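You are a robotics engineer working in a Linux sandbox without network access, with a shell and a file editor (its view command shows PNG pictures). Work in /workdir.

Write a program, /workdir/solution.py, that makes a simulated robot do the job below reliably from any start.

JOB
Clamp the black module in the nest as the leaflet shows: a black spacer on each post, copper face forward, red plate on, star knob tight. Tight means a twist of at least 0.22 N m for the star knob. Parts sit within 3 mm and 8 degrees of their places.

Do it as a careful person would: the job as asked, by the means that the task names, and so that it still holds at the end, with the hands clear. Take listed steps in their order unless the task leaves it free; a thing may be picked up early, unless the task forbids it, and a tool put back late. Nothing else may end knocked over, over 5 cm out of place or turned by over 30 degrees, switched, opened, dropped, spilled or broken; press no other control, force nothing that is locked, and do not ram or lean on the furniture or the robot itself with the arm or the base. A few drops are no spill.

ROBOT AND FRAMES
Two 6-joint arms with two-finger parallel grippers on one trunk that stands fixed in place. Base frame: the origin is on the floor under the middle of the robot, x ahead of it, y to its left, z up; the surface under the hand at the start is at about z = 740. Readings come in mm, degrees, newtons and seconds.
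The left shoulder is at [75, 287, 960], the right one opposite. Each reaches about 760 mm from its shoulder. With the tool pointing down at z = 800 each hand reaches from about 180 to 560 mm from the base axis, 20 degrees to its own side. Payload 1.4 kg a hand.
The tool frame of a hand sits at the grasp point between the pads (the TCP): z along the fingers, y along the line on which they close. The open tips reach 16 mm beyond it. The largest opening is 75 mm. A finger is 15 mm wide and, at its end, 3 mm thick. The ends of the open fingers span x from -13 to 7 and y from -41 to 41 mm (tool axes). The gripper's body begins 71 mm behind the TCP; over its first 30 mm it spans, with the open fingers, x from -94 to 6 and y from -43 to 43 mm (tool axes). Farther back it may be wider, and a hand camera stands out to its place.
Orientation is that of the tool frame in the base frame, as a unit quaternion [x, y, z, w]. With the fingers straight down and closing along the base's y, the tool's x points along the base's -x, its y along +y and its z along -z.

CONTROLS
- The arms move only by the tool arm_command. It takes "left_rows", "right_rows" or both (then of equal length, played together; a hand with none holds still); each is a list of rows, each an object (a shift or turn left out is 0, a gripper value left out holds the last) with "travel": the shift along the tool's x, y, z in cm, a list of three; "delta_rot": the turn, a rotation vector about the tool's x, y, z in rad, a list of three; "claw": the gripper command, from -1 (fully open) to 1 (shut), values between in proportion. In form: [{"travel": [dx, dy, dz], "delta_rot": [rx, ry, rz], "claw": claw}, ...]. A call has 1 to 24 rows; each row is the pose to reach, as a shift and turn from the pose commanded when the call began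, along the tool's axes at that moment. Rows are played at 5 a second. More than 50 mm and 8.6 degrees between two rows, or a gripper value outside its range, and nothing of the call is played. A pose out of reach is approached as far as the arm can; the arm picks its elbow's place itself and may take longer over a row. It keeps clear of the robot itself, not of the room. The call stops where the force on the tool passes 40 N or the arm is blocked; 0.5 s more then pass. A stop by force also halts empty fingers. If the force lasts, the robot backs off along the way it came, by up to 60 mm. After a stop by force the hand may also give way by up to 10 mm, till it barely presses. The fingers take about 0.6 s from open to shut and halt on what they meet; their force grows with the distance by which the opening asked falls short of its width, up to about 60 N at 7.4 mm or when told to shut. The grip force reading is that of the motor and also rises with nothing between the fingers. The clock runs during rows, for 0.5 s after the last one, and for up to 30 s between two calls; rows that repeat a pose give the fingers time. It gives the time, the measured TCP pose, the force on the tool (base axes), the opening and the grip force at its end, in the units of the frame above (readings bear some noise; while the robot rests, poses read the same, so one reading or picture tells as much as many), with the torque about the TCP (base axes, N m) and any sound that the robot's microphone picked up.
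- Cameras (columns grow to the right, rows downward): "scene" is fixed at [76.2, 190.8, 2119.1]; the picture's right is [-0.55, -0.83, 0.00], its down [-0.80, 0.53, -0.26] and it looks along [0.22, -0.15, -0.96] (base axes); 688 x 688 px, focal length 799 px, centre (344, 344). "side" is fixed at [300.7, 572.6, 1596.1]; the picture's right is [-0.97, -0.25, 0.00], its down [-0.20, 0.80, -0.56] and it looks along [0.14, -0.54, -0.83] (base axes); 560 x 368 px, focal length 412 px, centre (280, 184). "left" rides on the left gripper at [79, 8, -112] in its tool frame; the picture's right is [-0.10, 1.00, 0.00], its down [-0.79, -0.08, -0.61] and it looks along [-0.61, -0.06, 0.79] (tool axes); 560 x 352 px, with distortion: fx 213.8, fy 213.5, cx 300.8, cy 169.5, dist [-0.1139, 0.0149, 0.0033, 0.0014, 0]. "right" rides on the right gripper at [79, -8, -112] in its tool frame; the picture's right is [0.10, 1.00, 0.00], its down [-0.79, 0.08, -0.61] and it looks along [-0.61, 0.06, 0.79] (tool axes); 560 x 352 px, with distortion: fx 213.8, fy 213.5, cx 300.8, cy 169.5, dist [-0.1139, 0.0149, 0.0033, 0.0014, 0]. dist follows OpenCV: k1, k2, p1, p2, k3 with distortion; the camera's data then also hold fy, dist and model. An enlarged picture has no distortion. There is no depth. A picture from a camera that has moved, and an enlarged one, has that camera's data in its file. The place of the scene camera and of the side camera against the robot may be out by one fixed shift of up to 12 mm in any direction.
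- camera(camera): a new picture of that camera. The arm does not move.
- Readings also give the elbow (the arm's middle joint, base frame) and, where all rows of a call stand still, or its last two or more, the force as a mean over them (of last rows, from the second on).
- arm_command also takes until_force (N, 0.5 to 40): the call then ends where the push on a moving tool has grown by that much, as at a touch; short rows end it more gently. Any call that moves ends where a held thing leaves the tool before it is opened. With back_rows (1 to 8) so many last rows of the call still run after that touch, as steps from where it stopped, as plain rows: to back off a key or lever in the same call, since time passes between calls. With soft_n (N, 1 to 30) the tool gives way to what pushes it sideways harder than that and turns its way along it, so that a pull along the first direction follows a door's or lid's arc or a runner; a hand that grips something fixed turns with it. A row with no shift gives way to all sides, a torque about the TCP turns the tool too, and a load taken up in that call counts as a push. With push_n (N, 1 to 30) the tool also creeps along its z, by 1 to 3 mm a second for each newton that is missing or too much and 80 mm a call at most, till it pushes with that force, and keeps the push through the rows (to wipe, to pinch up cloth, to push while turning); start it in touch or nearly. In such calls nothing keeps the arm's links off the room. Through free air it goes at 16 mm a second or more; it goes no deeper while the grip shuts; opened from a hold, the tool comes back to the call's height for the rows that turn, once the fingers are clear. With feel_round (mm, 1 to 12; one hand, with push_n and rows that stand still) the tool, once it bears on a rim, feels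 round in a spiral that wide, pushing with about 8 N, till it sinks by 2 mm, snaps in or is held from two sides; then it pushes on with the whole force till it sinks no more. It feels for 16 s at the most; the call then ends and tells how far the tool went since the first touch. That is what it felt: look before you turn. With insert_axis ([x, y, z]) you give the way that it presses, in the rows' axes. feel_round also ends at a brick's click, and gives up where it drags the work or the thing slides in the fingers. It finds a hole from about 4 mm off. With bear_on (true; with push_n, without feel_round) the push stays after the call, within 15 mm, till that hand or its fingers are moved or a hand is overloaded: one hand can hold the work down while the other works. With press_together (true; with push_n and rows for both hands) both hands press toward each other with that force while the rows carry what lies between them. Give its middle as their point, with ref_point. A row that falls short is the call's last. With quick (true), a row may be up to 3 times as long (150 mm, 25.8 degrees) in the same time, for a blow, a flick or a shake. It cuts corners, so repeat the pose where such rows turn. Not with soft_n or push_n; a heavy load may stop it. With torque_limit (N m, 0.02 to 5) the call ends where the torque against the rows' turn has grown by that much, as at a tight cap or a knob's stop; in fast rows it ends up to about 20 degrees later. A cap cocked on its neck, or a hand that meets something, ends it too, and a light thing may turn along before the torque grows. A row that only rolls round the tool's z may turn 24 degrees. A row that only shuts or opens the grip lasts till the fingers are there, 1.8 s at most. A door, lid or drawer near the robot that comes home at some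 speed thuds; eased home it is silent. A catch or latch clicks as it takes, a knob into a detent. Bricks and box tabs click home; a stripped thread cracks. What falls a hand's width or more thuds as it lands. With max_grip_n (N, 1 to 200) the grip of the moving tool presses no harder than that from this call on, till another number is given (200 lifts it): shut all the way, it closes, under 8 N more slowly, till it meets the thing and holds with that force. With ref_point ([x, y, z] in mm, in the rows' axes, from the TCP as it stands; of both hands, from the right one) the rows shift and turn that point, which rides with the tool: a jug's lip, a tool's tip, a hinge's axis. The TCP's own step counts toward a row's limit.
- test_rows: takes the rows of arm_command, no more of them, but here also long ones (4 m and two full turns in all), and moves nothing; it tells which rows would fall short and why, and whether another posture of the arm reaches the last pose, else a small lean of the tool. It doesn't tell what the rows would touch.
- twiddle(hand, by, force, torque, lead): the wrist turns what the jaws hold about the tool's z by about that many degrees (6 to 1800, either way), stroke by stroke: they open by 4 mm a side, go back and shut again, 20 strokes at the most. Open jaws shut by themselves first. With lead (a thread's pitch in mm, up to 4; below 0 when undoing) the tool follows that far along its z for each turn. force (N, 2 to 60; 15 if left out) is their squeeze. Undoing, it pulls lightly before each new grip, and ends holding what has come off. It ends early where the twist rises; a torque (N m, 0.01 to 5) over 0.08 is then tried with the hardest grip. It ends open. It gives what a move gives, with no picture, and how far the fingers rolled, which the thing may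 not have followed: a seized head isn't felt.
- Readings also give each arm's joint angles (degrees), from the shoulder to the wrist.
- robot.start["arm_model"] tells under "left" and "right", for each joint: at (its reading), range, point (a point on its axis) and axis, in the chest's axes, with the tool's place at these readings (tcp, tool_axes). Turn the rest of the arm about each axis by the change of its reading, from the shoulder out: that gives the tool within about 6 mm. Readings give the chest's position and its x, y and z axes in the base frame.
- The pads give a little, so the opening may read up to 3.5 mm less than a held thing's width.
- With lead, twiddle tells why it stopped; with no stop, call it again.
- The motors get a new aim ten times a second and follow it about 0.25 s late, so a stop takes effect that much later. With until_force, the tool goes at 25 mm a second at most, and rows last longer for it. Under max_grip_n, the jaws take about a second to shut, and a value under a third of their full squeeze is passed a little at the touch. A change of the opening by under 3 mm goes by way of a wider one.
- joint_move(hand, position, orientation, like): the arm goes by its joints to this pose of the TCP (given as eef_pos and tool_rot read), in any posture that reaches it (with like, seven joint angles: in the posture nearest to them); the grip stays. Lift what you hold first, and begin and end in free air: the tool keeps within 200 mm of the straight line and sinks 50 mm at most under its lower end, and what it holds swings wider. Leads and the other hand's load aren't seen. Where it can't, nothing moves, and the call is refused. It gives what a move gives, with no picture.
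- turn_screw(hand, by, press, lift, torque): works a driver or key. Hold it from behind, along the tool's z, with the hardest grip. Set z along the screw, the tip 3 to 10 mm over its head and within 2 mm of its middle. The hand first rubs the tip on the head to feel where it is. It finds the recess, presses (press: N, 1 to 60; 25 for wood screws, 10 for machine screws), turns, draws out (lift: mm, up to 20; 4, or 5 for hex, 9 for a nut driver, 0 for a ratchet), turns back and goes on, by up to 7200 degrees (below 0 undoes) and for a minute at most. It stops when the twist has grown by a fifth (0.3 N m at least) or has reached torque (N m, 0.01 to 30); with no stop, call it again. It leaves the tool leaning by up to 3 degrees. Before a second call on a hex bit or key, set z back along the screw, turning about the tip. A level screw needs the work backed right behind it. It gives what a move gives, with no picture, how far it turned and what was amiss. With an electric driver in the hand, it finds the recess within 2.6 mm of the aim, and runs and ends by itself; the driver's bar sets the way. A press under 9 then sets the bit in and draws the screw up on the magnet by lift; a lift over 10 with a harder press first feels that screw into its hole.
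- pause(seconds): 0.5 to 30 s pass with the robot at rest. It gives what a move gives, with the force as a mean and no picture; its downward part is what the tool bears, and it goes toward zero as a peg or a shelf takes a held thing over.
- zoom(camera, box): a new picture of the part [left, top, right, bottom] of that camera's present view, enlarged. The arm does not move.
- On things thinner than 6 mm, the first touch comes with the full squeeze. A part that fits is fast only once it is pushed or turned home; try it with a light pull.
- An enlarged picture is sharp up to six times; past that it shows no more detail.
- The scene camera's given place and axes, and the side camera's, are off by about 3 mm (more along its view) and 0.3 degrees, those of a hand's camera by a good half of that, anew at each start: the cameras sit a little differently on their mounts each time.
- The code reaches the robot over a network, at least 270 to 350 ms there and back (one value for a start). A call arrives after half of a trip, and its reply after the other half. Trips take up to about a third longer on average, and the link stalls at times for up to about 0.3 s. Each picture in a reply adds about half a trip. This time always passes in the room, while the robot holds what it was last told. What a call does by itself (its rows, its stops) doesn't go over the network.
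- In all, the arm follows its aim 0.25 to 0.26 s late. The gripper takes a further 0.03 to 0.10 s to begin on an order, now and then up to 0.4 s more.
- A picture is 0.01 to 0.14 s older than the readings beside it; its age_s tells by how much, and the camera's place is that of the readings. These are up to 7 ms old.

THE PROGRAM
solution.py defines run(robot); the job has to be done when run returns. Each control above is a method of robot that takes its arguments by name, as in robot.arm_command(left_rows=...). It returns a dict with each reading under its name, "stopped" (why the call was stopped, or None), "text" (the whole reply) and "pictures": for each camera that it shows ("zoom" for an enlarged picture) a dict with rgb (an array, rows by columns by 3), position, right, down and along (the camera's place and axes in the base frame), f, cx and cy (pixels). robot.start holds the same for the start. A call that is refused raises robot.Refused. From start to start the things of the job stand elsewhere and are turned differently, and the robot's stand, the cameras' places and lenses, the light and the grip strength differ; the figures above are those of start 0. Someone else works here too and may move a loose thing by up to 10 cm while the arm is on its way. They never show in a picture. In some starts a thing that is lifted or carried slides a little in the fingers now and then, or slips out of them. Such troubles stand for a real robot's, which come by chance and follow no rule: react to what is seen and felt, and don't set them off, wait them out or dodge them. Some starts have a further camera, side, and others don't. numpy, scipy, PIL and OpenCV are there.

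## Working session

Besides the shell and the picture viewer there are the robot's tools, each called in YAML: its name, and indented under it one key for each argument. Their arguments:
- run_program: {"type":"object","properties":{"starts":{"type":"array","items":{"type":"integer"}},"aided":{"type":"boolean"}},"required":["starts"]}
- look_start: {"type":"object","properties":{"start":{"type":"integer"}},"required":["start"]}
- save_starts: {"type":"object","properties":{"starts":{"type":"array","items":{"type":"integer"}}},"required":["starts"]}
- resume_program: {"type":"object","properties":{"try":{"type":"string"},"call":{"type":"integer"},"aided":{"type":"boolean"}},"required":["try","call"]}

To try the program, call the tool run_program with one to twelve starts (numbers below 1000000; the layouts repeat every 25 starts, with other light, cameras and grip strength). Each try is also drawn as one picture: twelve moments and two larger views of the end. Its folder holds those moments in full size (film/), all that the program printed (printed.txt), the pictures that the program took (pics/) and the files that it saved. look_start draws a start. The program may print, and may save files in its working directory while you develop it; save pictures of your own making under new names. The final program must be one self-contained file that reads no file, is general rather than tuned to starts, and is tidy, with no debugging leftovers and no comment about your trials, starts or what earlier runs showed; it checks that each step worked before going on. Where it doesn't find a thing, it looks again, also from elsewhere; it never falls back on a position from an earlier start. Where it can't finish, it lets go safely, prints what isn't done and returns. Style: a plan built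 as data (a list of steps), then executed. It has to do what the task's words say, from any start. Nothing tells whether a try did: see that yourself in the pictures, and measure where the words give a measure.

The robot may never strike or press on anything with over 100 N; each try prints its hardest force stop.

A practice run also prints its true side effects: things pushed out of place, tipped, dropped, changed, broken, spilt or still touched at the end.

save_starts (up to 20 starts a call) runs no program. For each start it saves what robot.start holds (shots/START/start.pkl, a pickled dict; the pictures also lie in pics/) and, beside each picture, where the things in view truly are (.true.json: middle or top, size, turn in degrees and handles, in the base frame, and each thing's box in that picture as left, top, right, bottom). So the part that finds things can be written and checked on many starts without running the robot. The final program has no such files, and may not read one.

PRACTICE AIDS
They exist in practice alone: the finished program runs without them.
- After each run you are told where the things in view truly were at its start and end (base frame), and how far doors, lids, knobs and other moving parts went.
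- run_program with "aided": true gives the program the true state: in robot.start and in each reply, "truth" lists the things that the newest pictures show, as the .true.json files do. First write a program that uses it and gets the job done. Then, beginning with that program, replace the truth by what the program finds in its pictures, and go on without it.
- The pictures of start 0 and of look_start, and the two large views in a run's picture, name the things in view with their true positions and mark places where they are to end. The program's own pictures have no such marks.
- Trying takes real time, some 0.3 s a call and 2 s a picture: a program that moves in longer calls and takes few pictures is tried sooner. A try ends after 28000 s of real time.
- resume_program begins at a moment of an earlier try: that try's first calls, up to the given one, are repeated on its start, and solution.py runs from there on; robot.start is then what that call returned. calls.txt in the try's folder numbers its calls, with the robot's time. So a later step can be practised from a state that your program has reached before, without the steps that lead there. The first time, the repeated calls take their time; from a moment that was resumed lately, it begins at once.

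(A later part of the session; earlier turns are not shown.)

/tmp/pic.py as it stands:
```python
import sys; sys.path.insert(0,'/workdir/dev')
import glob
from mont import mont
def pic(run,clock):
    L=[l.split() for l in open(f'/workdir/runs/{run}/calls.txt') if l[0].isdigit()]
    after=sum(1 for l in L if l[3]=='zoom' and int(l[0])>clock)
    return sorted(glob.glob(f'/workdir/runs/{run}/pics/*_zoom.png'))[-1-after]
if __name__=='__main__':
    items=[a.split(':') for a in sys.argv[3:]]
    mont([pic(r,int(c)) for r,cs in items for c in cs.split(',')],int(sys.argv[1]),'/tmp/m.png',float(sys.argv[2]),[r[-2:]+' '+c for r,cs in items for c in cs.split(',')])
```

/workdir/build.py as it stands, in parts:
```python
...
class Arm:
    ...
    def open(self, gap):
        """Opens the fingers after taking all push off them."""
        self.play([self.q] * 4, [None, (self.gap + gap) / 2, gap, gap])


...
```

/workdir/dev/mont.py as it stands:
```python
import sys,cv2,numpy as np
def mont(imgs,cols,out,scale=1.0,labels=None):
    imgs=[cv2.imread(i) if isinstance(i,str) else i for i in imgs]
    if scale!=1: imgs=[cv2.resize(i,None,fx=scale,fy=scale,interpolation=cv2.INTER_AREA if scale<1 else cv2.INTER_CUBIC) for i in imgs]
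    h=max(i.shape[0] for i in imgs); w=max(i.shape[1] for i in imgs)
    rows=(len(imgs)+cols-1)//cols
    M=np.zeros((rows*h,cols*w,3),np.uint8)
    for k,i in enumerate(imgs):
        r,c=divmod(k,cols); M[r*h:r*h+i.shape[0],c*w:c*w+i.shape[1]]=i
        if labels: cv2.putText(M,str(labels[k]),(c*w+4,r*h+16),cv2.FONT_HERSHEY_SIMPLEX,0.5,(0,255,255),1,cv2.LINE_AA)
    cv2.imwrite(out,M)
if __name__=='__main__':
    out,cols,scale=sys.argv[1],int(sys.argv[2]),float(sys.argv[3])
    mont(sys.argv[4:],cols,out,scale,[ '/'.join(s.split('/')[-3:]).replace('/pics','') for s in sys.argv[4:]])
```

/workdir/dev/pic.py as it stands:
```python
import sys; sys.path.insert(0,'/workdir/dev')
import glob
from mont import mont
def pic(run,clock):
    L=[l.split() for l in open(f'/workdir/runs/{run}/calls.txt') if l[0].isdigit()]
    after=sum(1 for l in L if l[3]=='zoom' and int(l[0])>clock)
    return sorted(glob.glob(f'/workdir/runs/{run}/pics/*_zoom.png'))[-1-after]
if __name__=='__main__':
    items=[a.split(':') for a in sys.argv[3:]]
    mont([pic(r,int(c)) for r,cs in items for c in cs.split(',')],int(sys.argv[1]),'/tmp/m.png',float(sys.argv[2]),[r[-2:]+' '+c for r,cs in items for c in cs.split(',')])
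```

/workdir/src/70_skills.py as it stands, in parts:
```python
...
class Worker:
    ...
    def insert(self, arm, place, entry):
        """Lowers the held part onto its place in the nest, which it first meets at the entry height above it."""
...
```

run_program:
  starts: [300,301,302,303,304,305,306,307,308,309,310,311]

```text
start 300: the program ran to its end; ended at 760 s after 332 calls; force stops 0; side effects: none; picture: runs/057_start300/film.png
truly, at the start (base frame, mm): sample module middle [440.0, -179.0, 761.0], turned -173.0 degrees; clamp plate middle [491.0, -267.0, 750.0], turned 170.0 degrees; nest spacer middle [478.0, 379.0, 748.0], turned 25.0 degrees; nest spacer middle [421.0, 319.0, 748.0], turned 32.0 degrees; nest spacer middle [454.0, 30.0, 748.0], turned 23.0 degrees; nest spacer middle [446.0, 175.0, 748.0], turned -136.0 degrees; star knob middle [445.0, -105.0, 757.0], turned -23.0 degrees; electronic load middle [483.0, 770.0, 799.0], turned -90.0 degrees
truly, at the end (base frame, mm): sample module middle [535.0, 27.0, 771.0], turned -90.0 degrees; clamp plate middle [553.0, 26.0, 802.0], turned -90.0 degrees; nest spacer middle [524.0, 92.0, 784.0], turned 0.0 degrees; nest spacer middle [524.0, -38.0, 784.0], turned -7.0 degrees; nest spacer middle [582.0, 92.0, 784.0], turned 37.0 degrees; nest spacer middle [582.0, -38.0, 784.0], turned -157.0 degrees; star knob middle [571.0, 27.0, 815.0], turned -83.0 degrees; long sleeve middle [498.0, -675.0, 773.0], turned -90.0 degrees; electronic load middle [483.0, 770.0, 799.0], turned -90.0 degrees
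The module is clamped and the knob is tight.

start 301: the program ran to its end; ended at 817 s after 345 calls; force stops 0; side effects: none; picture: runs/057_start301/film.png
truly, at the start (base frame, mm): sample module middle [322.0, 36.0, 761.0], turned 67.0 degrees; clamp plate middle [422.0, -221.0, 750.0], turned -124.0 degrees; nest spacer middle [359.0, 176.0, 748.0], turned 74.0 degrees; nest spacer middle [476.0, 199.0, 748.0], turned -172.0 degrees; nest spacer middle [382.0, 21.0, 748.0], turned 86.0 degrees; nest spacer middle [318.0, 170.0, 748.0], turned 6.0 degrees; star knob middle [292.0, -120.0, 757.0], turned -14.0 degrees; nest leaflet middle [632.0, 71.0, 873.0], turned -86.0 degrees
truly, at the end (base frame, mm): sample module middle [435.0, 26.0, 771.0], turned -90.0 degrees; clamp plate middle [454.0, 27.0, 802.0], turned -90.0 degrees; nest spacer middle [482.0, 92.0, 784.0], turned 59.0 degrees; nest spacer middle [424.0, 92.0, 784.0], turned 156.0 degrees; nest spacer middle [424.0, -38.0, 784.0], turned 111.0 degrees; nest spacer middle [482.0, -38.0, 784.0], turned -34.0 degrees; star knob middle [471.0, 27.0, 815.0], turned -18.0 degrees; long sleeve middle [398.0, -675.0, 773.0], turned -90.0 degrees; electronic load middle [383.0, 770.0, 799.0], turned -90.0 degrees; long sleeve middle [463.0, -675.0, 773.0], turned -90.0 degrees
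The module is clamped and the knob is tight.

start 302: the program ran to its end; ended at 781 s after 342 calls; force stops 0; side effects: none; picture: runs/057_start302/film.png
truly, at the start (base frame, mm): sample module middle [345.0, 41.0, 761.0], turned -64.0 degrees; clamp plate middle [390.0, -362.0, 750.0], turned 172.0 degrees; nest spacer middle [539.0, 303.0, 748.0], turned 141.0 degrees; nest spacer middle [414.0, 312.0, 748.0], turned 64.0 degrees; nest spacer middle [577.0, 197.0, 748.0], turned -168.0 degrees; nest spacer middle [350.0, 137.0, 748.0], turned 156.0 degrees; star knob middle [328.0, -214.0, 757.0], turned 170.0 degrees; nest leaflet middle [642.0, -71.0, 873.0], turned -87.0 degrees
truly, at the end (base frame, mm): sample module middle [434.0, -73.0, 771.0], turned -90.0 degrees; clamp plate middle [454.0, -74.0, 802.0], turned -90.0 degrees; nest spacer middle [424.0, -8.0, 784.0], turned 103.0 degrees; nest spacer middle [482.0, -8.0, 784.0], turned 28.0 degrees; nest spacer middle [424.0, -138.0, 784.0], turned 141.0 degrees; nest spacer middle [482.0, -138.0, 784.0], turned 119.0 degrees; star knob middle [471.0, -73.0, 815.0], turned 104.0 degrees; electronic load middle [383.0, 670.0, 799.0], turned -90.0 degrees; long sleeve middle [398.0, -775.0, 773.0], turned -90.0 degrees
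The module is clamped and the knob is tight.

start 303: the program ran to its end; ended at 746 s after 330 calls; force stops 0; side effects: none; picture: runs/057_start303/film.png
truly, at the start (base frame, mm): sample module middle [339.0, -299.0, 761.0], turned -109.0 degrees; clamp plate middle [485.0, -368.0, 750.0], turned 69.0 degrees; nest spacer middle [317.0, -129.0, 748.0], turned -82.0 degrees; nest spacer middle [417.0, 126.0, 748.0], turned 121.0 degrees; nest spacer middle [489.0, 247.0, 748.0], turned 35.0 degrees; nest spacer middle [338.0, 124.0, 748.0], turned 149.0 degrees; star knob middle [343.0, -210.0, 757.0], turned -21.0 degrees; electronic load middle [383.0, 670.0, 799.0], turned -90.0 degrees; nest leaflet middle [636.0, -32.0, 873.0], turned -90.0 degrees
truly, at the end (base frame, mm): sample module middle [435.0, -72.0, 771.0], turned -90.0 degrees; clamp plate middle [452.0, -73.0, 802.0], turned -90.0 degrees; nest spacer middle [482.0, -138.0, 784.0], turned -102.0 degrees; nest spacer middle [424.0, -8.0, 784.0], turned 102.0 degrees; nest spacer middle [424.0, -138.0, 784.0], turned 0.0 degrees; nest spacer middle [482.0, -8.0, 784.0], turned 128.0 degrees; star knob middle [471.0, -73.0, 815.0], turned -101.0 degrees; electronic load middle [383.0, 670.0, 799.0], turned -90.0 degrees; long sleeve middle [398.0, -775.0, 773.0], turned -90.0 degrees
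Trouble (put a spacer on post 2): the spacer is not where it was seen
The module is clamped and the knob is tight.

start 304: the program ran to its end; ended at 718 s after 328 calls; force stops 0; side effects: none; picture: runs/057_start304/film.png
truly, at the start (base frame, mm): sample module middle [368.0, -59.0, 761.0], turned -29.0 degrees; clamp plate middle [418.0, -438.0, 750.0], turned 146.0 degrees; nest spacer middle [469.0, 32.0, 748.0], turned 170.0 degrees; nest spacer middle [337.0, 156.0, 748.0], turned -6.0 degrees; nest spacer middle [447.0, -297.0, 748.0], turned 179.0 degrees; nest spacer middle [512.0, 22.0, 748.0], turned 76.0 degrees; star knob middle [361.0, -227.0, 757.0], turned -92.0 degrees; electronic load middle [433.0, 620.0, 799.0], turned -90.0 degrees; long sleeve middle [448.0, -825.0, 773.0], turned -90.0 degrees
truly, at the end (base frame, mm): sample module middle [485.0, -123.0, 771.0], turned -90.0 degrees; clamp plate middle [502.0, -123.0, 802.0], turned -90.0 degrees; nest spacer middle [474.0, -58.0, 784.0], turned -166.0 degrees; nest spacer middle [532.0, -58.0, 784.0], turned -33.0 degrees; nest spacer middle [532.0, -188.0, 784.0], turned -152.0 degrees; nest spacer middle [474.0, -188.0, 784.0], turned 53.0 degrees; star knob middle [521.0, -123.0, 815.0], turned 171.0 degrees; electronic load middle [433.0, 620.0, 799.0], turned -90.0 degrees
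The module is clamped and the knob is tight.

start 305: the program ran to its end; ended at 817 s after 368 calls; force stops 0; side effects: none; picture: runs/057_start305/film.png
truly, at the start (base frame, mm): sample module middle [583.0, 237.0, 761.0], turned 154.0 degrees; clamp plate middle [520.0, -330.0, 750.0], turned -69.0 degrees; nest spacer middle [441.0, 177.0, 748.0], turned 136.0 degrees; nest spacer middle [384.0, 123.0, 748.0], turned 5.0 degrees; nest spacer middle [484.0, 82.0, 748.0], turned 44.0 degrees; nest spacer middle [402.0, -110.0, 748.0], turned -117.0 degrees; star knob middle [408.0, 1.0, 757.0], turned 89.0 degrees
truly, at the end (base frame, mm): sample module middle [535.0, -73.0, 771.0], turned -90.0 degrees; clamp plate middle [553.0, -72.0, 802.0], turned -90.0 degrees; nest spacer middle [524.0, -138.0, 784.0], turned 102.0 degrees; nest spacer middle [582.0, -138.0, 784.0], turned -26.0 degrees; nest spacer middle [524.0, -8.0, 784.0], turned 42.0 degrees; nest spacer middle [582.0, -8.0, 784.0], turned -117.0 degrees; star knob middle [571.0, -73.0, 815.0], turned -2.0 degrees; electronic load middle [483.0, 670.0, 799.0], turned -90.0 degrees
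The module is clamped and the knob is tight.

start 306: the program ran to its end; ended at 757 s after 346 calls; force stops 0; side effects: none; picture: runs/057_start306/film.png
truly, at the start (base frame, mm): sample module middle [464.0, 34.0, 761.0], turned -111.0 degrees; clamp plate middle [495.0, -400.0, 750.0], turned 38.0 degrees; nest spacer middle [413.0, -167.0, 748.0], turned 157.0 degrees; nest spacer middle [553.0, 125.0, 748.0], turned -170.0 degrees; nest spacer middle [396.0, -56.0, 748.0], turned 28.0 degrees; nest spacer middle [529.0, 14.0, 748.0], turned 118.0 degrees; star knob middle [473.0, -196.0, 757.0], turned -110.0 degrees; electronic load middle [483.0, 620.0, 799.0], turned -90.0 degrees
truly, at the end (base frame, mm): sample module middle [536.0, -123.0, 771.0], turned -90.0 degrees; clamp plate middle [553.0, -122.0, 802.0], turned -90.0 degrees; nest spacer middle [582.0, -188.0, 784.0], turned 142.0 degrees; nest spacer middle [524.0, -188.0, 784.0], turned 142.0 degrees; nest spacer middle [582.0, -58.0, 784.0], turned 24.0 degrees; nest spacer middle [524.0, -58.0, 784.0], turned 105.0 degrees; star knob middle [571.0, -123.0, 815.0], turned -160.0 degrees; electronic load middle [483.0, 620.0, 799.0], turned -90.0 degrees
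The module is clamped and the knob is tight.

start 307: the program ran to its end; ended at 747 s after 332 calls; force stops 0; side effects: none; picture: runs/057_start307/film.png
truly, at the start (base frame, mm): sample module middle [441.0, 135.0, 761.0], turned 172.0 degrees; clamp plate middle [586.0, -265.0, 750.0], turned -155.0 degrees; nest spacer middle [302.0, -78.0, 748.0], turned 77.0 degrees; nest spacer middle [440.0, 70.0, 748.0], turned 179.0 degrees; nest spacer middle [293.0, 125.0, 748.0], turned 25.0 degrees; nest spacer middle [344.0, 19.0, 748.0], turned -120.0 degrees; star knob middle [262.0, 49.0, 757.0], turned 34.0 degrees; nest leaflet middle [641.0, 53.0, 873.0], turned -93.0 degrees
truly, at the end (base frame, mm): sample module middle [435.0, -73.0, 771.0], turned -90.0 degrees; clamp plate middle [454.0, -73.0, 802.0], turned -90.0 degrees; nest spacer middle [482.0, -138.0, 784.0], turned 56.0 degrees; nest spacer middle [424.0, -138.0, 784.0], turned 148.0 degrees; nest spacer middle [482.0, -8.0, 784.0], turned -7.0 degrees; nest spacer middle [424.0, -8.0, 784.0], turned -131.0 degrees; star knob middle [471.0, -73.0, 815.0], turned -110.0 degrees; electronic load middle [383.0, 670.0, 799.0], turned -90.0 degrees; long sleeve middle [398.0, -775.0, 773.0], turned -90.0 degrees
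The module is clamped and the knob is tight.

start 308: the program ran to its end; ended at 797 s after 348 calls; force stops 0; side effects: none; picture: runs/057_start308/film.png
truly, at the start (base frame, mm): sample module middle [373.0, -154.0, 761.0], turned 59.0 degrees; clamp plate middle [475.0, -336.0, 750.0], turned -88.0 degrees; nest spacer middle [497.0, -222.0, 748.0], turned 106.0 degrees; nest spacer middle [504.0, 201.0, 748.0], turned 97.0 degrees; nest spacer middle [408.0, 142.0, 748.0], turned 102.0 degrees; nest spacer middle [532.0, 253.0, 748.0], turned 143.0 degrees; star knob middle [391.0, -319.0, 757.0], turned 83.0 degrees; electronic load middle [433.0, 670.0, 799.0], turned -90.0 degrees
truly, at the end (base frame, mm): sample module middle [485.0, -73.0, 771.0], turned -90.0 degrees; clamp plate middle [503.0, -72.0, 802.0], turned -90.0 degrees; nest spacer middle [532.0, -138.0, 784.0], turned 116.0 degrees; nest spacer middle [474.0, -8.0, 784.0], turned 76.0 degrees; nest spacer middle [532.0, -8.0, 784.0], turned 83.0 degrees; nest spacer middle [474.0, -138.0, 784.0], turned 108.0 degrees; star knob middle [521.0, -73.0, 815.0], turned 13.0 degrees; electronic load middle [433.0, 670.0, 799.0], turned -90.0 degrees; long sleeve middle [448.0, -775.0, 773.0], turned -90.0 degrees
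Trouble (put the red plate on): the plate is not where it was seen
The module is clamped and the knob is tight.

start 309: the program ran to its end; ended at 818 s after 366 calls; force stops 0; side effects: none; picture: runs/057_start309/film.png
truly, at the start (base frame, mm): sample module middle [364.0, 200.0, 761.0], turned -94.0 degrees; clamp plate middle [564.0, -292.0, 750.0], turned 36.0 degrees; nest spacer middle [359.0, 321.0, 748.0], turned -31.0 degrees; nest spacer middle [410.0, 174.0, 748.0], turned -47.0 degrees; nest spacer middle [370.0, 104.0, 748.0], turned -90.0 degrees; nest spacer middle [605.0, 387.0, 748.0], turned -52.0 degrees; star knob middle [421.0, -106.0, 757.0], turned 157.0 degrees; long sleeve middle [448.0, -675.0, 773.0], turned -90.0 degrees; long sleeve middle [513.0, -675.0, 773.0], turned -90.0 degrees; nest leaflet middle [677.0, 32.0, 873.0], turned -95.0 degrees
truly, at the end (base frame, mm): sample module middle [485.0, 27.0, 771.0], turned -90.0 degrees; clamp plate middle [504.0, 26.0, 802.0], turned -90.0 degrees; nest spacer middle [532.0, 93.0, 784.0], turned -66.0 degrees; nest spacer middle [474.0, 92.0, 784.0], turned -58.0 degrees; nest spacer middle [532.0, -38.0, 784.0], turned -101.0 degrees; nest spacer middle [474.0, -37.0, 784.0], turned -116.0 degrees; star knob middle [521.0, 27.0, 815.0], turned 106.0 degrees; long sleeve middle [448.0, -675.0, 773.0], turned -90.0 degrees; electronic load middle [433.0, 770.0, 799.0], turned -90.0 degrees; long sleeve middle [513.0, -675.0, 773.0], turned -90.0 degrees
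The module is clamped and the knob is tight.

start 310: the program ran to its end; ended at 805 s after 340 calls; force stops 0; side effects: none; picture: runs/057_start310/film.png
truly, at the start (base frame, mm): sample module middle [348.0, 168.0, 761.0], turned 85.0 degrees; clamp plate middle [474.0, -275.0, 750.0], turned 148.0 degrees; nest spacer middle [301.0, 63.0, 748.0], turned 14.0 degrees; nest spacer middle [540.0, 318.0, 748.0], turned -157.0 degrees; nest spacer middle [314.0, 344.0, 748.0], turned 97.0 degrees; nest spacer middle [427.0, 210.0, 748.0], turned -97.0 degrees; star knob middle [385.0, 44.0, 757.0], turned 10.0 degrees; nest leaflet middle [635.0, 37.0, 873.0], turned -93.0 degrees
truly, at the end (base frame, mm): sample module middle [435.0, 28.0, 771.0], turned -90.0 degrees; clamp plate middle [454.0, 28.0, 802.0], turned -90.0 degrees; nest spacer middle [482.0, 92.0, 784.0], turned 39.0 degrees; nest spacer middle [482.0, -38.0, 784.0], turned 165.0 degrees; nest spacer middle [424.0, -38.0, 784.0], turned 33.0 degrees; nest spacer middle [424.0, 92.0, 784.0], turned -99.0 degrees; star knob middle [471.0, 27.0, 815.0], turned -18.0 degrees; electronic load middle [383.0, 770.0, 799.0], turned -90.0 degrees
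Trouble (set the star knob on the stud): the knob is not where it was seen
The module is clamped and the knob is tight.

start 311: the program ran to its end; ended at 793 s after 356 calls; force stops 0; side effects: none; picture: runs/057_start311/film.png
truly, at the start (base frame, mm): sample module middle [346.0, 185.0, 761.0], turned 98.0 degrees; clamp plate middle [463.0, -219.0, 750.0], turned 172.0 degrees; nest spacer middle [380.0, 77.0, 748.0], turned -75.0 degrees; nest spacer middle [401.0, 128.0, 748.0], turned -120.0 degrees; nest spacer middle [475.0, 195.0, 748.0], turned -28.0 degrees; nest spacer middle [567.0, 314.0, 748.0], turned 97.0 degrees; star knob middle [383.0, -107.0, 757.0], turned 17.0 degrees; nest leaflet middle [691.0, -19.0, 873.0], turned -87.0 degrees
truly, at the end (base frame, mm): sample module middle [485.0, 28.0, 771.0], turned -89.0 degrees; clamp plate middle [503.0, 27.0, 802.0], turned -90.0 degrees; nest spacer middle [532.0, -38.0, 784.0], turned -98.0 degrees; nest spacer middle [474.0, 92.0, 784.0], turned -127.0 degrees; nest spacer middle [474.0, -38.0, 784.0], turned -67.0 degrees; nest spacer middle [532.0, 92.0, 784.0], turned 67.0 degrees; star knob middle [521.0, 27.0, 815.0], turned -42.0 degrees; long sleeve middle [448.0, -675.0, 773.0], turned -90.0 degrees; electronic load middle [433.0, 770.0, 799.0], turned -90.0 degrees
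The module is clamped and the knob is tight.
```

run_program:
  starts: [312,313,314,315,316,317,318,319,320,321,322,323]

```text
start 312: the program ran to its end; ended at 817 s after 355 calls; force stops 0; side effects: none; picture: runs/058_start312/film.png
truly, at the start (base frame, mm): sample module middle [445.0, 130.0, 761.0], turned -145.0 degrees; clamp plate middle [443.0, -274.0, 750.0], turned 13.0 degrees; nest spacer middle [522.0, 97.0, 748.0], turned 27.0 degrees; nest spacer middle [374.0, 276.0, 748.0], turned -166.0 degrees; nest spacer middle [323.0, 178.0, 748.0], turned -13.0 degrees; nest spacer middle [412.0, 56.0, 748.0], turned 109.0 degrees; star knob middle [420.0, -154.0, 757.0], turned 63.0 degrees; nest leaflet middle [683.0, -39.0, 873.0], turned -91.0 degrees
truly, at the end (base frame, mm): sample module middle [485.0, -73.0, 771.0], turned -90.0 degrees; clamp plate middle [502.0, -73.0, 802.0], turned -90.0 degrees; nest spacer middle [474.0, -138.0, 784.0], turned 0.0 degrees; nest spacer middle [532.0, -8.0, 784.0], turned 172.0 degrees; nest spacer middle [474.0, -8.0, 784.0], turned -34.0 degrees; nest spacer middle [532.0, -138.0, 784.0], turned 62.0 degrees; star knob middle [521.0, -73.0, 815.0], turned 36.0 degrees; electronic load middle [433.0, 670.0, 799.0], turned -90.0 degrees
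Trouble (put a spacer on post 4): the spacer is not where it was seen
The module is clamped and the knob is tight.

start 313: the program ran to its end; ended at 822 s after 353 calls; force stops 0; side effects: none; picture: runs/058_start313/film.png
truly, at the start (base frame, mm): sample module middle [330.0, -59.0, 761.0], turned -132.0 degrees; clamp plate middle [540.0, -279.0, 750.0], turned 76.0 degrees; nest spacer middle [597.0, 293.0, 748.0], turned 143.0 degrees; nest spacer middle [347.0, 212.0, 748.0], turned -140.0 degrees; nest spacer middle [356.0, 151.0, 748.0], turned 127.0 degrees; nest spacer middle [307.0, 53.0, 748.0], turned -30.0 degrees; star knob middle [430.0, -209.0, 757.0], turned -124.0 degrees; long sleeve middle [398.0, -675.0, 773.0], turned -90.0 degrees; long sleeve middle [463.0, -675.0, 773.0], turned -90.0 degrees; nest leaflet middle [626.0, 37.0, 873.0], turned -92.0 degrees
truly, at the end (base frame, mm): sample module middle [435.0, 27.0, 771.0], turned -90.0 degrees; clamp plate middle [452.0, 27.0, 802.0], turned -90.0 degrees; nest spacer middle [424.0, -38.0, 784.0], turned 153.0 degrees; nest spacer middle [424.0, 92.0, 784.0], turned -163.0 degrees; nest spacer middle [482.0, 92.0, 784.0], turned 125.0 degrees; nest spacer middle [482.0, -38.0, 784.0], turned -54.0 degrees; star knob middle [471.0, 27.0, 815.0], turned -129.0 degrees; long sleeve middle [398.0, -675.0, 773.0], turned -90.0 degrees; electronic load middle [383.0, 770.0, 799.0], turned -90.0 degrees; long sleeve middle [463.0, -675.0, 773.0], turned -90.0 degrees
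The module is clamped and the knob is tight.

start 314: the program ran to its end; ended at 878 s after 396 calls; force stops 0; side effects: none; picture: runs/058_start314/film.png
truly, at the start (base frame, mm): sample module middle [493.0, -83.0, 761.0], turned 121.0 degrees; clamp plate middle [469.0, -217.0, 750.0], turned 154.0 degrees; nest spacer middle [572.0, 398.0, 748.0], turned 91.0 degrees; nest spacer middle [429.0, 377.0, 748.0], turned -40.0 degrees; nest spacer middle [459.0, 124.0, 748.0], turned -87.0 degrees; nest spacer middle [445.0, 256.0, 748.0], turned 106.0 degrees; star knob middle [415.0, 9.0, 757.0], turned 24.0 degrees
truly, at the end (base frame, mm): sample module middle [535.0, 77.0, 771.0], turned -90.0 degrees; clamp plate middle [554.0, 77.0, 802.0], turned -90.0 degrees; nest spacer middle [524.0, 13.0, 784.0], turned 50.0 degrees; nest spacer middle [524.0, 142.0, 784.0], turned -65.0 degrees; nest spacer middle [582.0, 12.0, 784.0], turned -93.0 degrees; nest spacer middle [582.0, 142.0, 784.0], turned 90.0 degrees; star knob middle [571.0, 77.0, 815.0], turned -37.0 degrees; long sleeve middle [498.0, -625.0, 773.0], turned -90.0 degrees
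The module is clamped and the knob is tight.

start 315: the program ran to its end; ended at 827 s after 364 calls; force stops 0; side effects: none; picture: runs/058_start315/film.png
truly, at the start (base frame, mm): sample module middle [492.0, 224.0, 761.0], turned 85.0 degrees; clamp plate middle [518.0, -253.0, 750.0], turned 90.0 degrees; nest spacer middle [357.0, 251.0, 748.0], turned -148.0 degrees; nest spacer middle [507.0, 327.0, 748.0], turned -49.0 degrees; nest spacer middle [666.0, 302.0, 748.0], turned 97.0 degrees; nest spacer middle [384.0, 46.0, 748.0], turned 36.0 degrees; star knob middle [353.0, -143.0, 757.0], turned -54.0 degrees; nest leaflet middle [691.0, 41.0, 873.0], turned -87.0 degrees
truly, at the end (base frame, mm): sample module middle [485.0, 27.0, 771.0], turned -90.0 degrees; clamp plate middle [504.0, 28.0, 802.0], turned -90.0 degrees; nest spacer middle [474.0, 92.0, 784.0], turned 177.0 degrees; nest spacer middle [532.0, 92.0, 784.0], turned -79.0 degrees; nest spacer middle [474.0, -38.0, 784.0], turned 58.0 degrees; nest spacer middle [532.0, -38.0, 784.0], turned 23.0 degrees; star knob middle [521.0, 27.0, 815.0], turned -106.0 degrees; long sleeve middle [448.0, -675.0, 773.0], turned -90.0 degrees; electronic load middle [433.0, 770.0, 799.0], turned -90.0 degrees; long sleeve middle [513.0, -675.0, 773.0], turned -90.0 degrees
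Trouble (put a spacer on post 3): the spacer is not where it was seen
The module is clamped and the knob is tight.

start 316: the program ran to its end; ended at 757 s after 326 calls; force stops 0; side effects: none; picture: runs/058_start316/film.png
truly, at the start (base frame, mm): sample module middle [318.0, -69.0, 761.0], turned 96.0 degrees; clamp plate middle [378.0, -381.0, 750.0], turned 178.0 degrees; nest spacer middle [359.0, 190.0, 748.0], turned 50.0 degrees; nest spacer middle [305.0, 190.0, 748.0], turned -54.0 degrees; nest spacer middle [290.0, 27.0, 748.0], turned -93.0 degrees; nest spacer middle [325.0, 106.0, 748.0], turned 140.0 degrees; star knob middle [498.0, -254.0, 757.0], turned 85.0 degrees; long sleeve middle [398.0, -775.0, 773.0], turned -90.0 degrees; nest leaflet middle [624.0, 28.0, 873.0], turned -90.0 degrees; long sleeve middle [463.0, -775.0, 773.0], turned -90.0 degrees
truly, at the end (base frame, mm): sample module middle [435.0, -73.0, 771.0], turned -90.0 degrees; clamp plate middle [452.0, -74.0, 802.0], turned -90.0 degrees; nest spacer middle [424.0, -8.0, 784.0], turned 25.0 degrees; nest spacer middle [424.0, -138.0, 784.0], turned -94.0 degrees; nest spacer middle [482.0, -8.0, 784.0], turned -110.0 degrees; nest spacer middle [482.0, -138.0, 784.0], turned 106.0 degrees; star knob middle [471.0, -73.0, 815.0], turned -4.0 degrees; electronic load middle [383.0, 670.0, 799.0], turned -90.0 degrees; long sleeve middle [398.0, -775.0, 773.0], turned -90.0 degrees
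The module is clamped and the knob is tight.

start 317: the program ran to its end; ended at 832 s after 371 calls; force stops 0; side effects: none; picture: runs/058_start317/film.png
truly, at the start (base frame, mm): sample module middle [386.0, 21.0, 761.0], turned 177.0 degrees; clamp plate middle [408.0, -278.0, 750.0], turned -12.0 degrees; nest spacer middle [499.0, 139.0, 748.0], turned 61.0 degrees; nest spacer middle [376.0, 261.0, 748.0], turned -164.0 degrees; nest spacer middle [313.0, 15.0, 748.0], turned 86.0 degrees; nest spacer middle [360.0, 83.0, 748.0], turned -60.0 degrees; star knob middle [538.0, -191.0, 757.0], turned -73.0 degrees; nest leaflet middle [685.0, -77.0, 873.0], turned -90.0 degrees
truly, at the end (base frame, mm): sample module middle [484.0, -23.0, 771.0], turned -90.0 degrees; clamp plate middle [502.0, -24.0, 802.0], turned -90.0 degrees; nest spacer middle [474.0, 42.0, 784.0], turned 46.0 degrees; nest spacer middle [532.0, 42.0, 784.0], turned 169.0 degrees; nest spacer middle [474.0, -88.0, 784.0], turned 77.0 degrees; nest spacer middle [532.0, -88.0, 784.0], turned -75.0 degrees; star knob middle [521.0, -23.0, 815.0], turned -101.0 degrees; electronic load middle [433.0, 720.0, 799.0], turned -90.0 degrees; long sleeve middle [448.0, -725.0, 773.0], turned -90.0 degrees
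Trouble (put a spacer on post 4): the spacer is not where it was seen
The module is clamped and the knob is tight.

start 318: the program ran to its end; ended at 934 s after 432 calls; force stops 0; side effects: none; picture: runs/058_start318/film.png
truly, at the start (base frame, mm): sample module middle [307.0, 154.0, 761.0], turned 144.0 degrees; clamp plate middle [402.0, -184.0, 750.0], turned 79.0 degrees; nest spacer middle [346.0, 395.0, 748.0], turned -33.0 degrees; nest spacer middle [328.0, 307.0, 748.0], turned -142.0 degrees; nest spacer middle [502.0, 221.0, 748.0], turned 14.0 degrees; nest spacer middle [456.0, 275.0, 748.0], turned -144.0 degrees; star knob middle [296.0, -2.0, 757.0], turned 38.0 degrees; nest leaflet middle [646.0, 82.0, 873.0], turned -91.0 degrees
truly, at the end (base frame, mm): sample module middle [435.0, 77.0, 771.0], turned -90.0 degrees; clamp plate middle [453.0, 77.0, 802.0], turned -90.0 degrees; nest spacer middle [424.0, 142.0, 784.0], turned -75.0 degrees; nest spacer middle [482.0, 142.0, 784.0], turned -161.0 degrees; nest spacer middle [424.0, 12.0, 784.0], turned -15.0 degrees; nest spacer middle [482.0, 12.0, 784.0], turned -173.0 degrees; star knob middle [471.0, 77.0, 815.0], turned 34.0 degrees; electronic load middle [383.0, 820.0, 799.0], turned -90.0 degrees
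The module is clamped and the knob is tight.

start 319: the program ran to its end; ended at 777 s after 340 calls; force stops 0; side effects: none; picture: runs/058_start319/film.png
truly, at the start (base frame, mm): sample module middle [406.0, -255.0, 761.0], turned -167.0 degrees; clamp plate middle [516.0, -308.0, 750.0], turned -93.0 degrees; nest spacer middle [512.0, 263.0, 748.0], turned -165.0 degrees; nest spacer middle [486.0, 176.0, 748.0], turned -2.0 degrees; nest spacer middle [497.0, -195.0, 748.0], turned 93.0 degrees; nest spacer middle [541.0, 61.0, 748.0], turned 159.0 degrees; star knob middle [383.0, -133.0, 757.0], turned -102.0 degrees; electronic load middle [433.0, 670.0, 799.0], turned -90.0 degrees; long sleeve middle [448.0, -775.0, 773.0], turned -90.0 degrees
truly, at the end (base frame, mm): sample module middle [485.0, -73.0, 771.0], turned -90.0 degrees; clamp plate middle [502.0, -72.0, 802.0], turned -90.0 degrees; nest spacer middle [532.0, -8.0, 784.0], turned 174.0 degrees; nest spacer middle [474.0, -8.0, 784.0], turned -10.0 degrees; nest spacer middle [532.0, -138.0, 784.0], turned 21.0 degrees; nest spacer middle [474.0, -138.0, 784.0], turned 152.0 degrees; star knob middle [521.0, -73.0, 815.0], turned -178.0 degrees; electronic load middle [433.0, 670.0, 799.0], turned -90.0 degrees; long sleeve middle [448.0, -775.0, 773.0], turned -90.0 degrees
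The module is clamped and the knob is tight.

start 320: the program ran to its end; ended at 793 s after 346 calls; force stops 0; side effects: none; picture: runs/058_start320/film.png
truly, at the start (base frame, mm): sample module middle [411.0, -27.0, 761.0], turned 120.0 degrees; clamp plate middle [543.0, -307.0, 750.0], turned -40.0 degrees; nest spacer middle [442.0, 172.0, 748.0], turned -25.0 degrees; nest spacer middle [476.0, 12.0, 748.0], turned -46.0 degrees; nest spacer middle [602.0, 116.0, 748.0], turned 96.0 degrees; nest spacer middle [580.0, 174.0, 748.0], turned -121.0 degrees; star knob middle [436.0, -144.0, 757.0], turned -179.0 degrees
truly, at the end (base frame, mm): sample module middle [535.0, -123.0, 771.0], turned -90.0 degrees; clamp plate middle [553.0, -123.0, 802.0], turned -90.0 degrees; nest spacer middle [582.0, -188.0, 784.0], turned -59.0 degrees; nest spacer middle [582.0, -58.0, 784.0], turned -57.0 degrees; nest spacer middle [524.0, -188.0, 784.0], turned 65.0 degrees; nest spacer middle [524.0, -58.0, 784.0], turned -146.0 degrees; star knob middle [571.0, -123.0, 815.0], turned 147.0 degrees; electronic load middle [483.0, 620.0, 799.0], turned -90.0 degrees
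The module is clamped and the knob is tight.

start 321: the program ran to its end; ended at 841 s after 385 calls; force stops 0; side effects: none; picture: runs/058_start321/film.png
truly, at the start (base frame, mm): sample module middle [462.0, 16.0, 761.0], turned -128.0 degrees; clamp plate middle [568.0, -289.0, 750.0], turned 147.0 degrees; nest spacer middle [463.0, -72.0, 748.0], turned -168.0 degrees; nest spacer middle [484.0, 104.0, 748.0], turned -14.0 degrees; nest spacer middle [482.0, 359.0, 748.0], turned -147.0 degrees; nest spacer middle [761.0, 186.0, 748.0], turned -46.0 degrees; star knob middle [486.0, -133.0, 757.0], turned 116.0 degrees; long sleeve middle [548.0, -725.0, 773.0], turned -90.0 degrees
truly, at the end (base frame, mm): sample module middle [585.0, -23.0, 771.0], turned -90.0 degrees; clamp plate middle [603.0, -23.0, 802.0], turned -90.0 degrees; nest spacer middle [632.0, -88.0, 784.0], turned -179.0 degrees; nest spacer middle [632.0, 42.0, 784.0], turned -22.0 degrees; nest spacer middle [574.0, 42.0, 784.0], turned 168.0 degrees; nest spacer middle [574.0, -88.0, 784.0], turned -87.0 degrees; star knob middle [621.0, -23.0, 815.0], turned 112.0 degrees
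The module is clamped and the knob is tight.

start 322: the program ran to its end; ended at 788 s after 350 calls; force stops 0; side effects: none; picture: runs/058_start322/film.png
truly, at the start (base frame, mm): sample module middle [338.0, -135.0, 761.0], turned -92.0 degrees; clamp plate middle [444.0, -206.0, 750.0], turned -78.0 degrees; nest spacer middle [546.0, 244.0, 748.0], turned 112.0 degrees; nest spacer middle [378.0, 153.0, 748.0], turned 129.0 degrees; nest spacer middle [528.0, 189.0, 748.0], turned 117.0 degrees; nest spacer middle [466.0, 262.0, 748.0], turned 105.0 degrees; star knob middle [377.0, 58.0, 757.0], turned 84.0 degrees; electronic load middle [433.0, 770.0, 799.0], turned -90.0 degrees
truly, at the end (base frame, mm): sample module middle [485.0, 27.0, 771.0], turned -90.0 degrees; clamp plate middle [504.0, 28.0, 802.0], turned -90.0 degrees; nest spacer middle [474.0, -38.0, 784.0], turned 84.0 degrees; nest spacer middle [532.0, -38.0, 784.0], turned 98.0 degrees; nest spacer middle [474.0, 92.0, 784.0], turned 106.0 degrees; nest spacer middle [532.0, 92.0, 784.0], turned 83.0 degrees; star knob middle [521.0, 27.0, 815.0], turned 17.0 degrees; long sleeve middle [448.0, -675.0, 773.0], turned -90.0 degrees; electronic load middle [433.0, 770.0, 799.0], turned -90.0 degrees; long sleeve middle [513.0, -675.0, 773.0], turned -90.0 degrees
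The module is clamped and the knob is tight.

start 323: the program ran to its end; ended at 894 s after 406 calls; force stops 0; side effects: none; picture: runs/058_start323/film.png
truly, at the start (base frame, mm): sample module middle [356.0, -311.0, 761.0], turned 81.0 degrees; clamp plate middle [551.0, -396.0, 750.0], turned 92.0 degrees; nest spacer middle [368.0, -22.0, 748.0], turned 80.0 degrees; nest spacer middle [387.0, 76.0, 748.0], turned -121.0 degrees; nest spacer middle [331.0, -130.0, 748.0], turned 0.0 degrees; nest spacer middle [459.0, 235.0, 748.0], turned -32.0 degrees; star knob middle [392.0, -211.0, 757.0], turned 43.0 degrees; nest leaflet middle [678.0, -49.0, 873.0], turned -85.0 degrees
truly, at the end (base frame, mm): sample module middle [485.0, -72.0, 771.0], turned -90.0 degrees; clamp plate middle [503.0, -73.0, 802.0], turned -90.0 degrees; nest spacer middle [532.0, -138.0, 784.0], turned 53.0 degrees; nest spacer middle [474.0, -8.0, 784.0], turned -120.0 degrees; nest spacer middle [532.0, -8.0, 784.0], turned -4.0 degrees; nest spacer middle [474.0, -138.0, 784.0], turned -66.0 degrees; star knob middle [521.0, -73.0, 815.0], turned -60.0 degrees; electronic load middle [433.0, 670.0, 799.0], turned -90.0 degrees; long sleeve middle [448.0, -775.0, 773.0], turned -90.0 degrees
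Trouble (put the module in its pocket, copper face forward): the module has slipped out
Trouble (free the hand): the right arm stopped in row 1 (right hand): the held thing left the tool; the commanded pose is now the measured one
Trouble (put the module in its pocket, copper face forward): the module does not sit well in the fingers
The module is clamped and the knob is tight.
```

View /workdir/runs/058_start323/film.png

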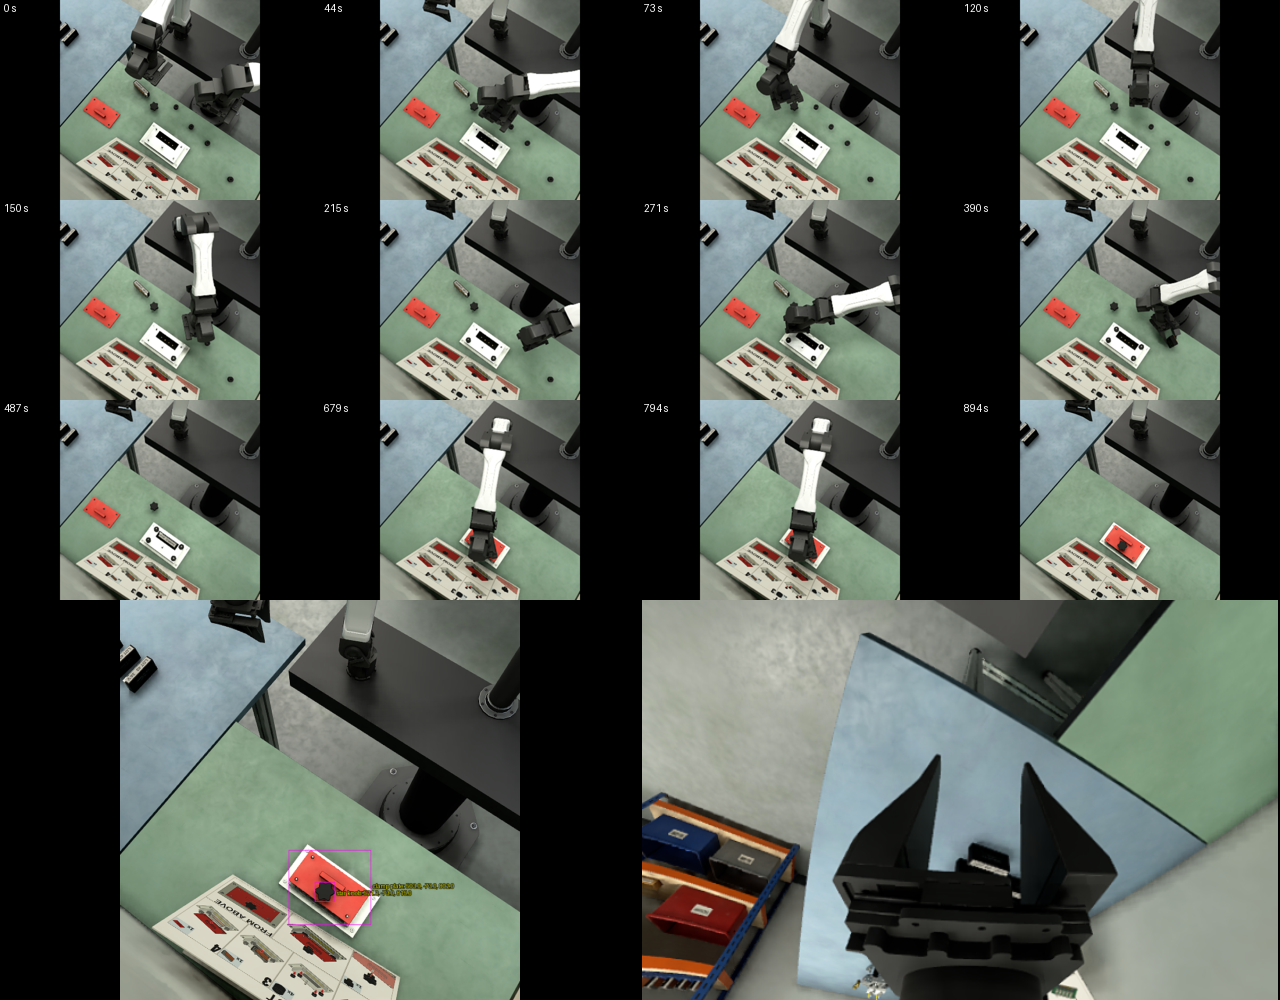

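```bash
cd /workdir; ls runs/058_start323 | head; grep -n -i "left the tool\|stopped\|thud\|heard" runs/058_start323/calls.txt | cut -c1-220 | head; sed -n 1,3p runs/058_start323/calls.txt | cut -c1-200; grep -c . runs/058_start323/calls.txt; grep -il "thud" runs/05[78]_start*/*.txt
```

```text
calls.txt
film
film.png
pics
printed.txt
solution.py
1 5.5 s arm_command
2 8.7 s arm_command
3 9.8 s joint_move
406
```

```bash
cd /workdir; awk '$2>285 && $2<490 {printf "%s:%s:%s ", $1,int($2),substr($4,1,1)}' runs/058_start323/calls.txt; echo; ls runs/058_start323/pics/*_zoom.png | wc -l; grep -c zoom runs/058_start323/calls.txt; python3 - <<'E'
import sys; sys.path.insert(0,'/workdir/dev')
from pic import pic
from mont import mont
L=[l.split() for l in open('/workdir/runs/058_start323/calls.txt') if l[0].isdigit()]
z=[int(l[0]) for l in L if l[3]=='zoom' and 300<float(l[1])<480]
print(z)
mont([pic('058_start323',c) for c in z][:30],6,'/tmp/m.png',0.45,[str(c) for c in z][:30])
E
```

```text
152:290:a 153:291:a 154:296:a 155:297:z 156:299:a 157:299:z 158:301:a 159:302:a 160:303:a 161:303:z 162:305:a 163:307:a 164:308:a 165:310:a 166:316:a 167:318:a 168:319:j 169:319:z 170:320:z 171:329:a 172:329:z 173:331:a 174:331:z 175:333:a 176:334:a 177:335:a 178:336:z 179:338:a 180:340:a 181:346:a 182:348:a 183:350:a 184:352:a 185:354:a 186:356:a 187:364:a 188:370:a 189:375:a 190:380:a 191:380:z 192:382:a 193:382:z 194:385:a 195:386:a 196:387:a 197:387:z 198:389:a 199:390:a 200:392:a 201:394:a 202:400:a 203:401:a 204:401:z 205:402:z 206:404:a 207:406:a 208:406:z 209:409:a 210:411:a 211:414:a 212:416:a 213:417:a 214:419:a 215:419:z 216:421:a 217:427:a 218:428:a 219:430:a 220:432:a 221:434:a 222:435:a 223:440:a 224:440:z 225:441:a 226:442:z 227:444:a 228:445:a 229:446:a 230:447:z 231:448:a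 232:449:a 233:451:a 234:453:a 235:459:a 236:459:z 237:460:z 238:462:a 239:463:a 240:464:z 241:467:a 242:469:a 243:472:a 244:473:a 245:475:a 246:476:a 247:476:z 248:478:a 249:480:a 250:480:z 251:486:a 
94
94
[161, 169, 170, 172, 174, 178, 191, 193, 197, 204, 205, 208, 215, 224, 226, 230, 236, 237, 240, 247]
```

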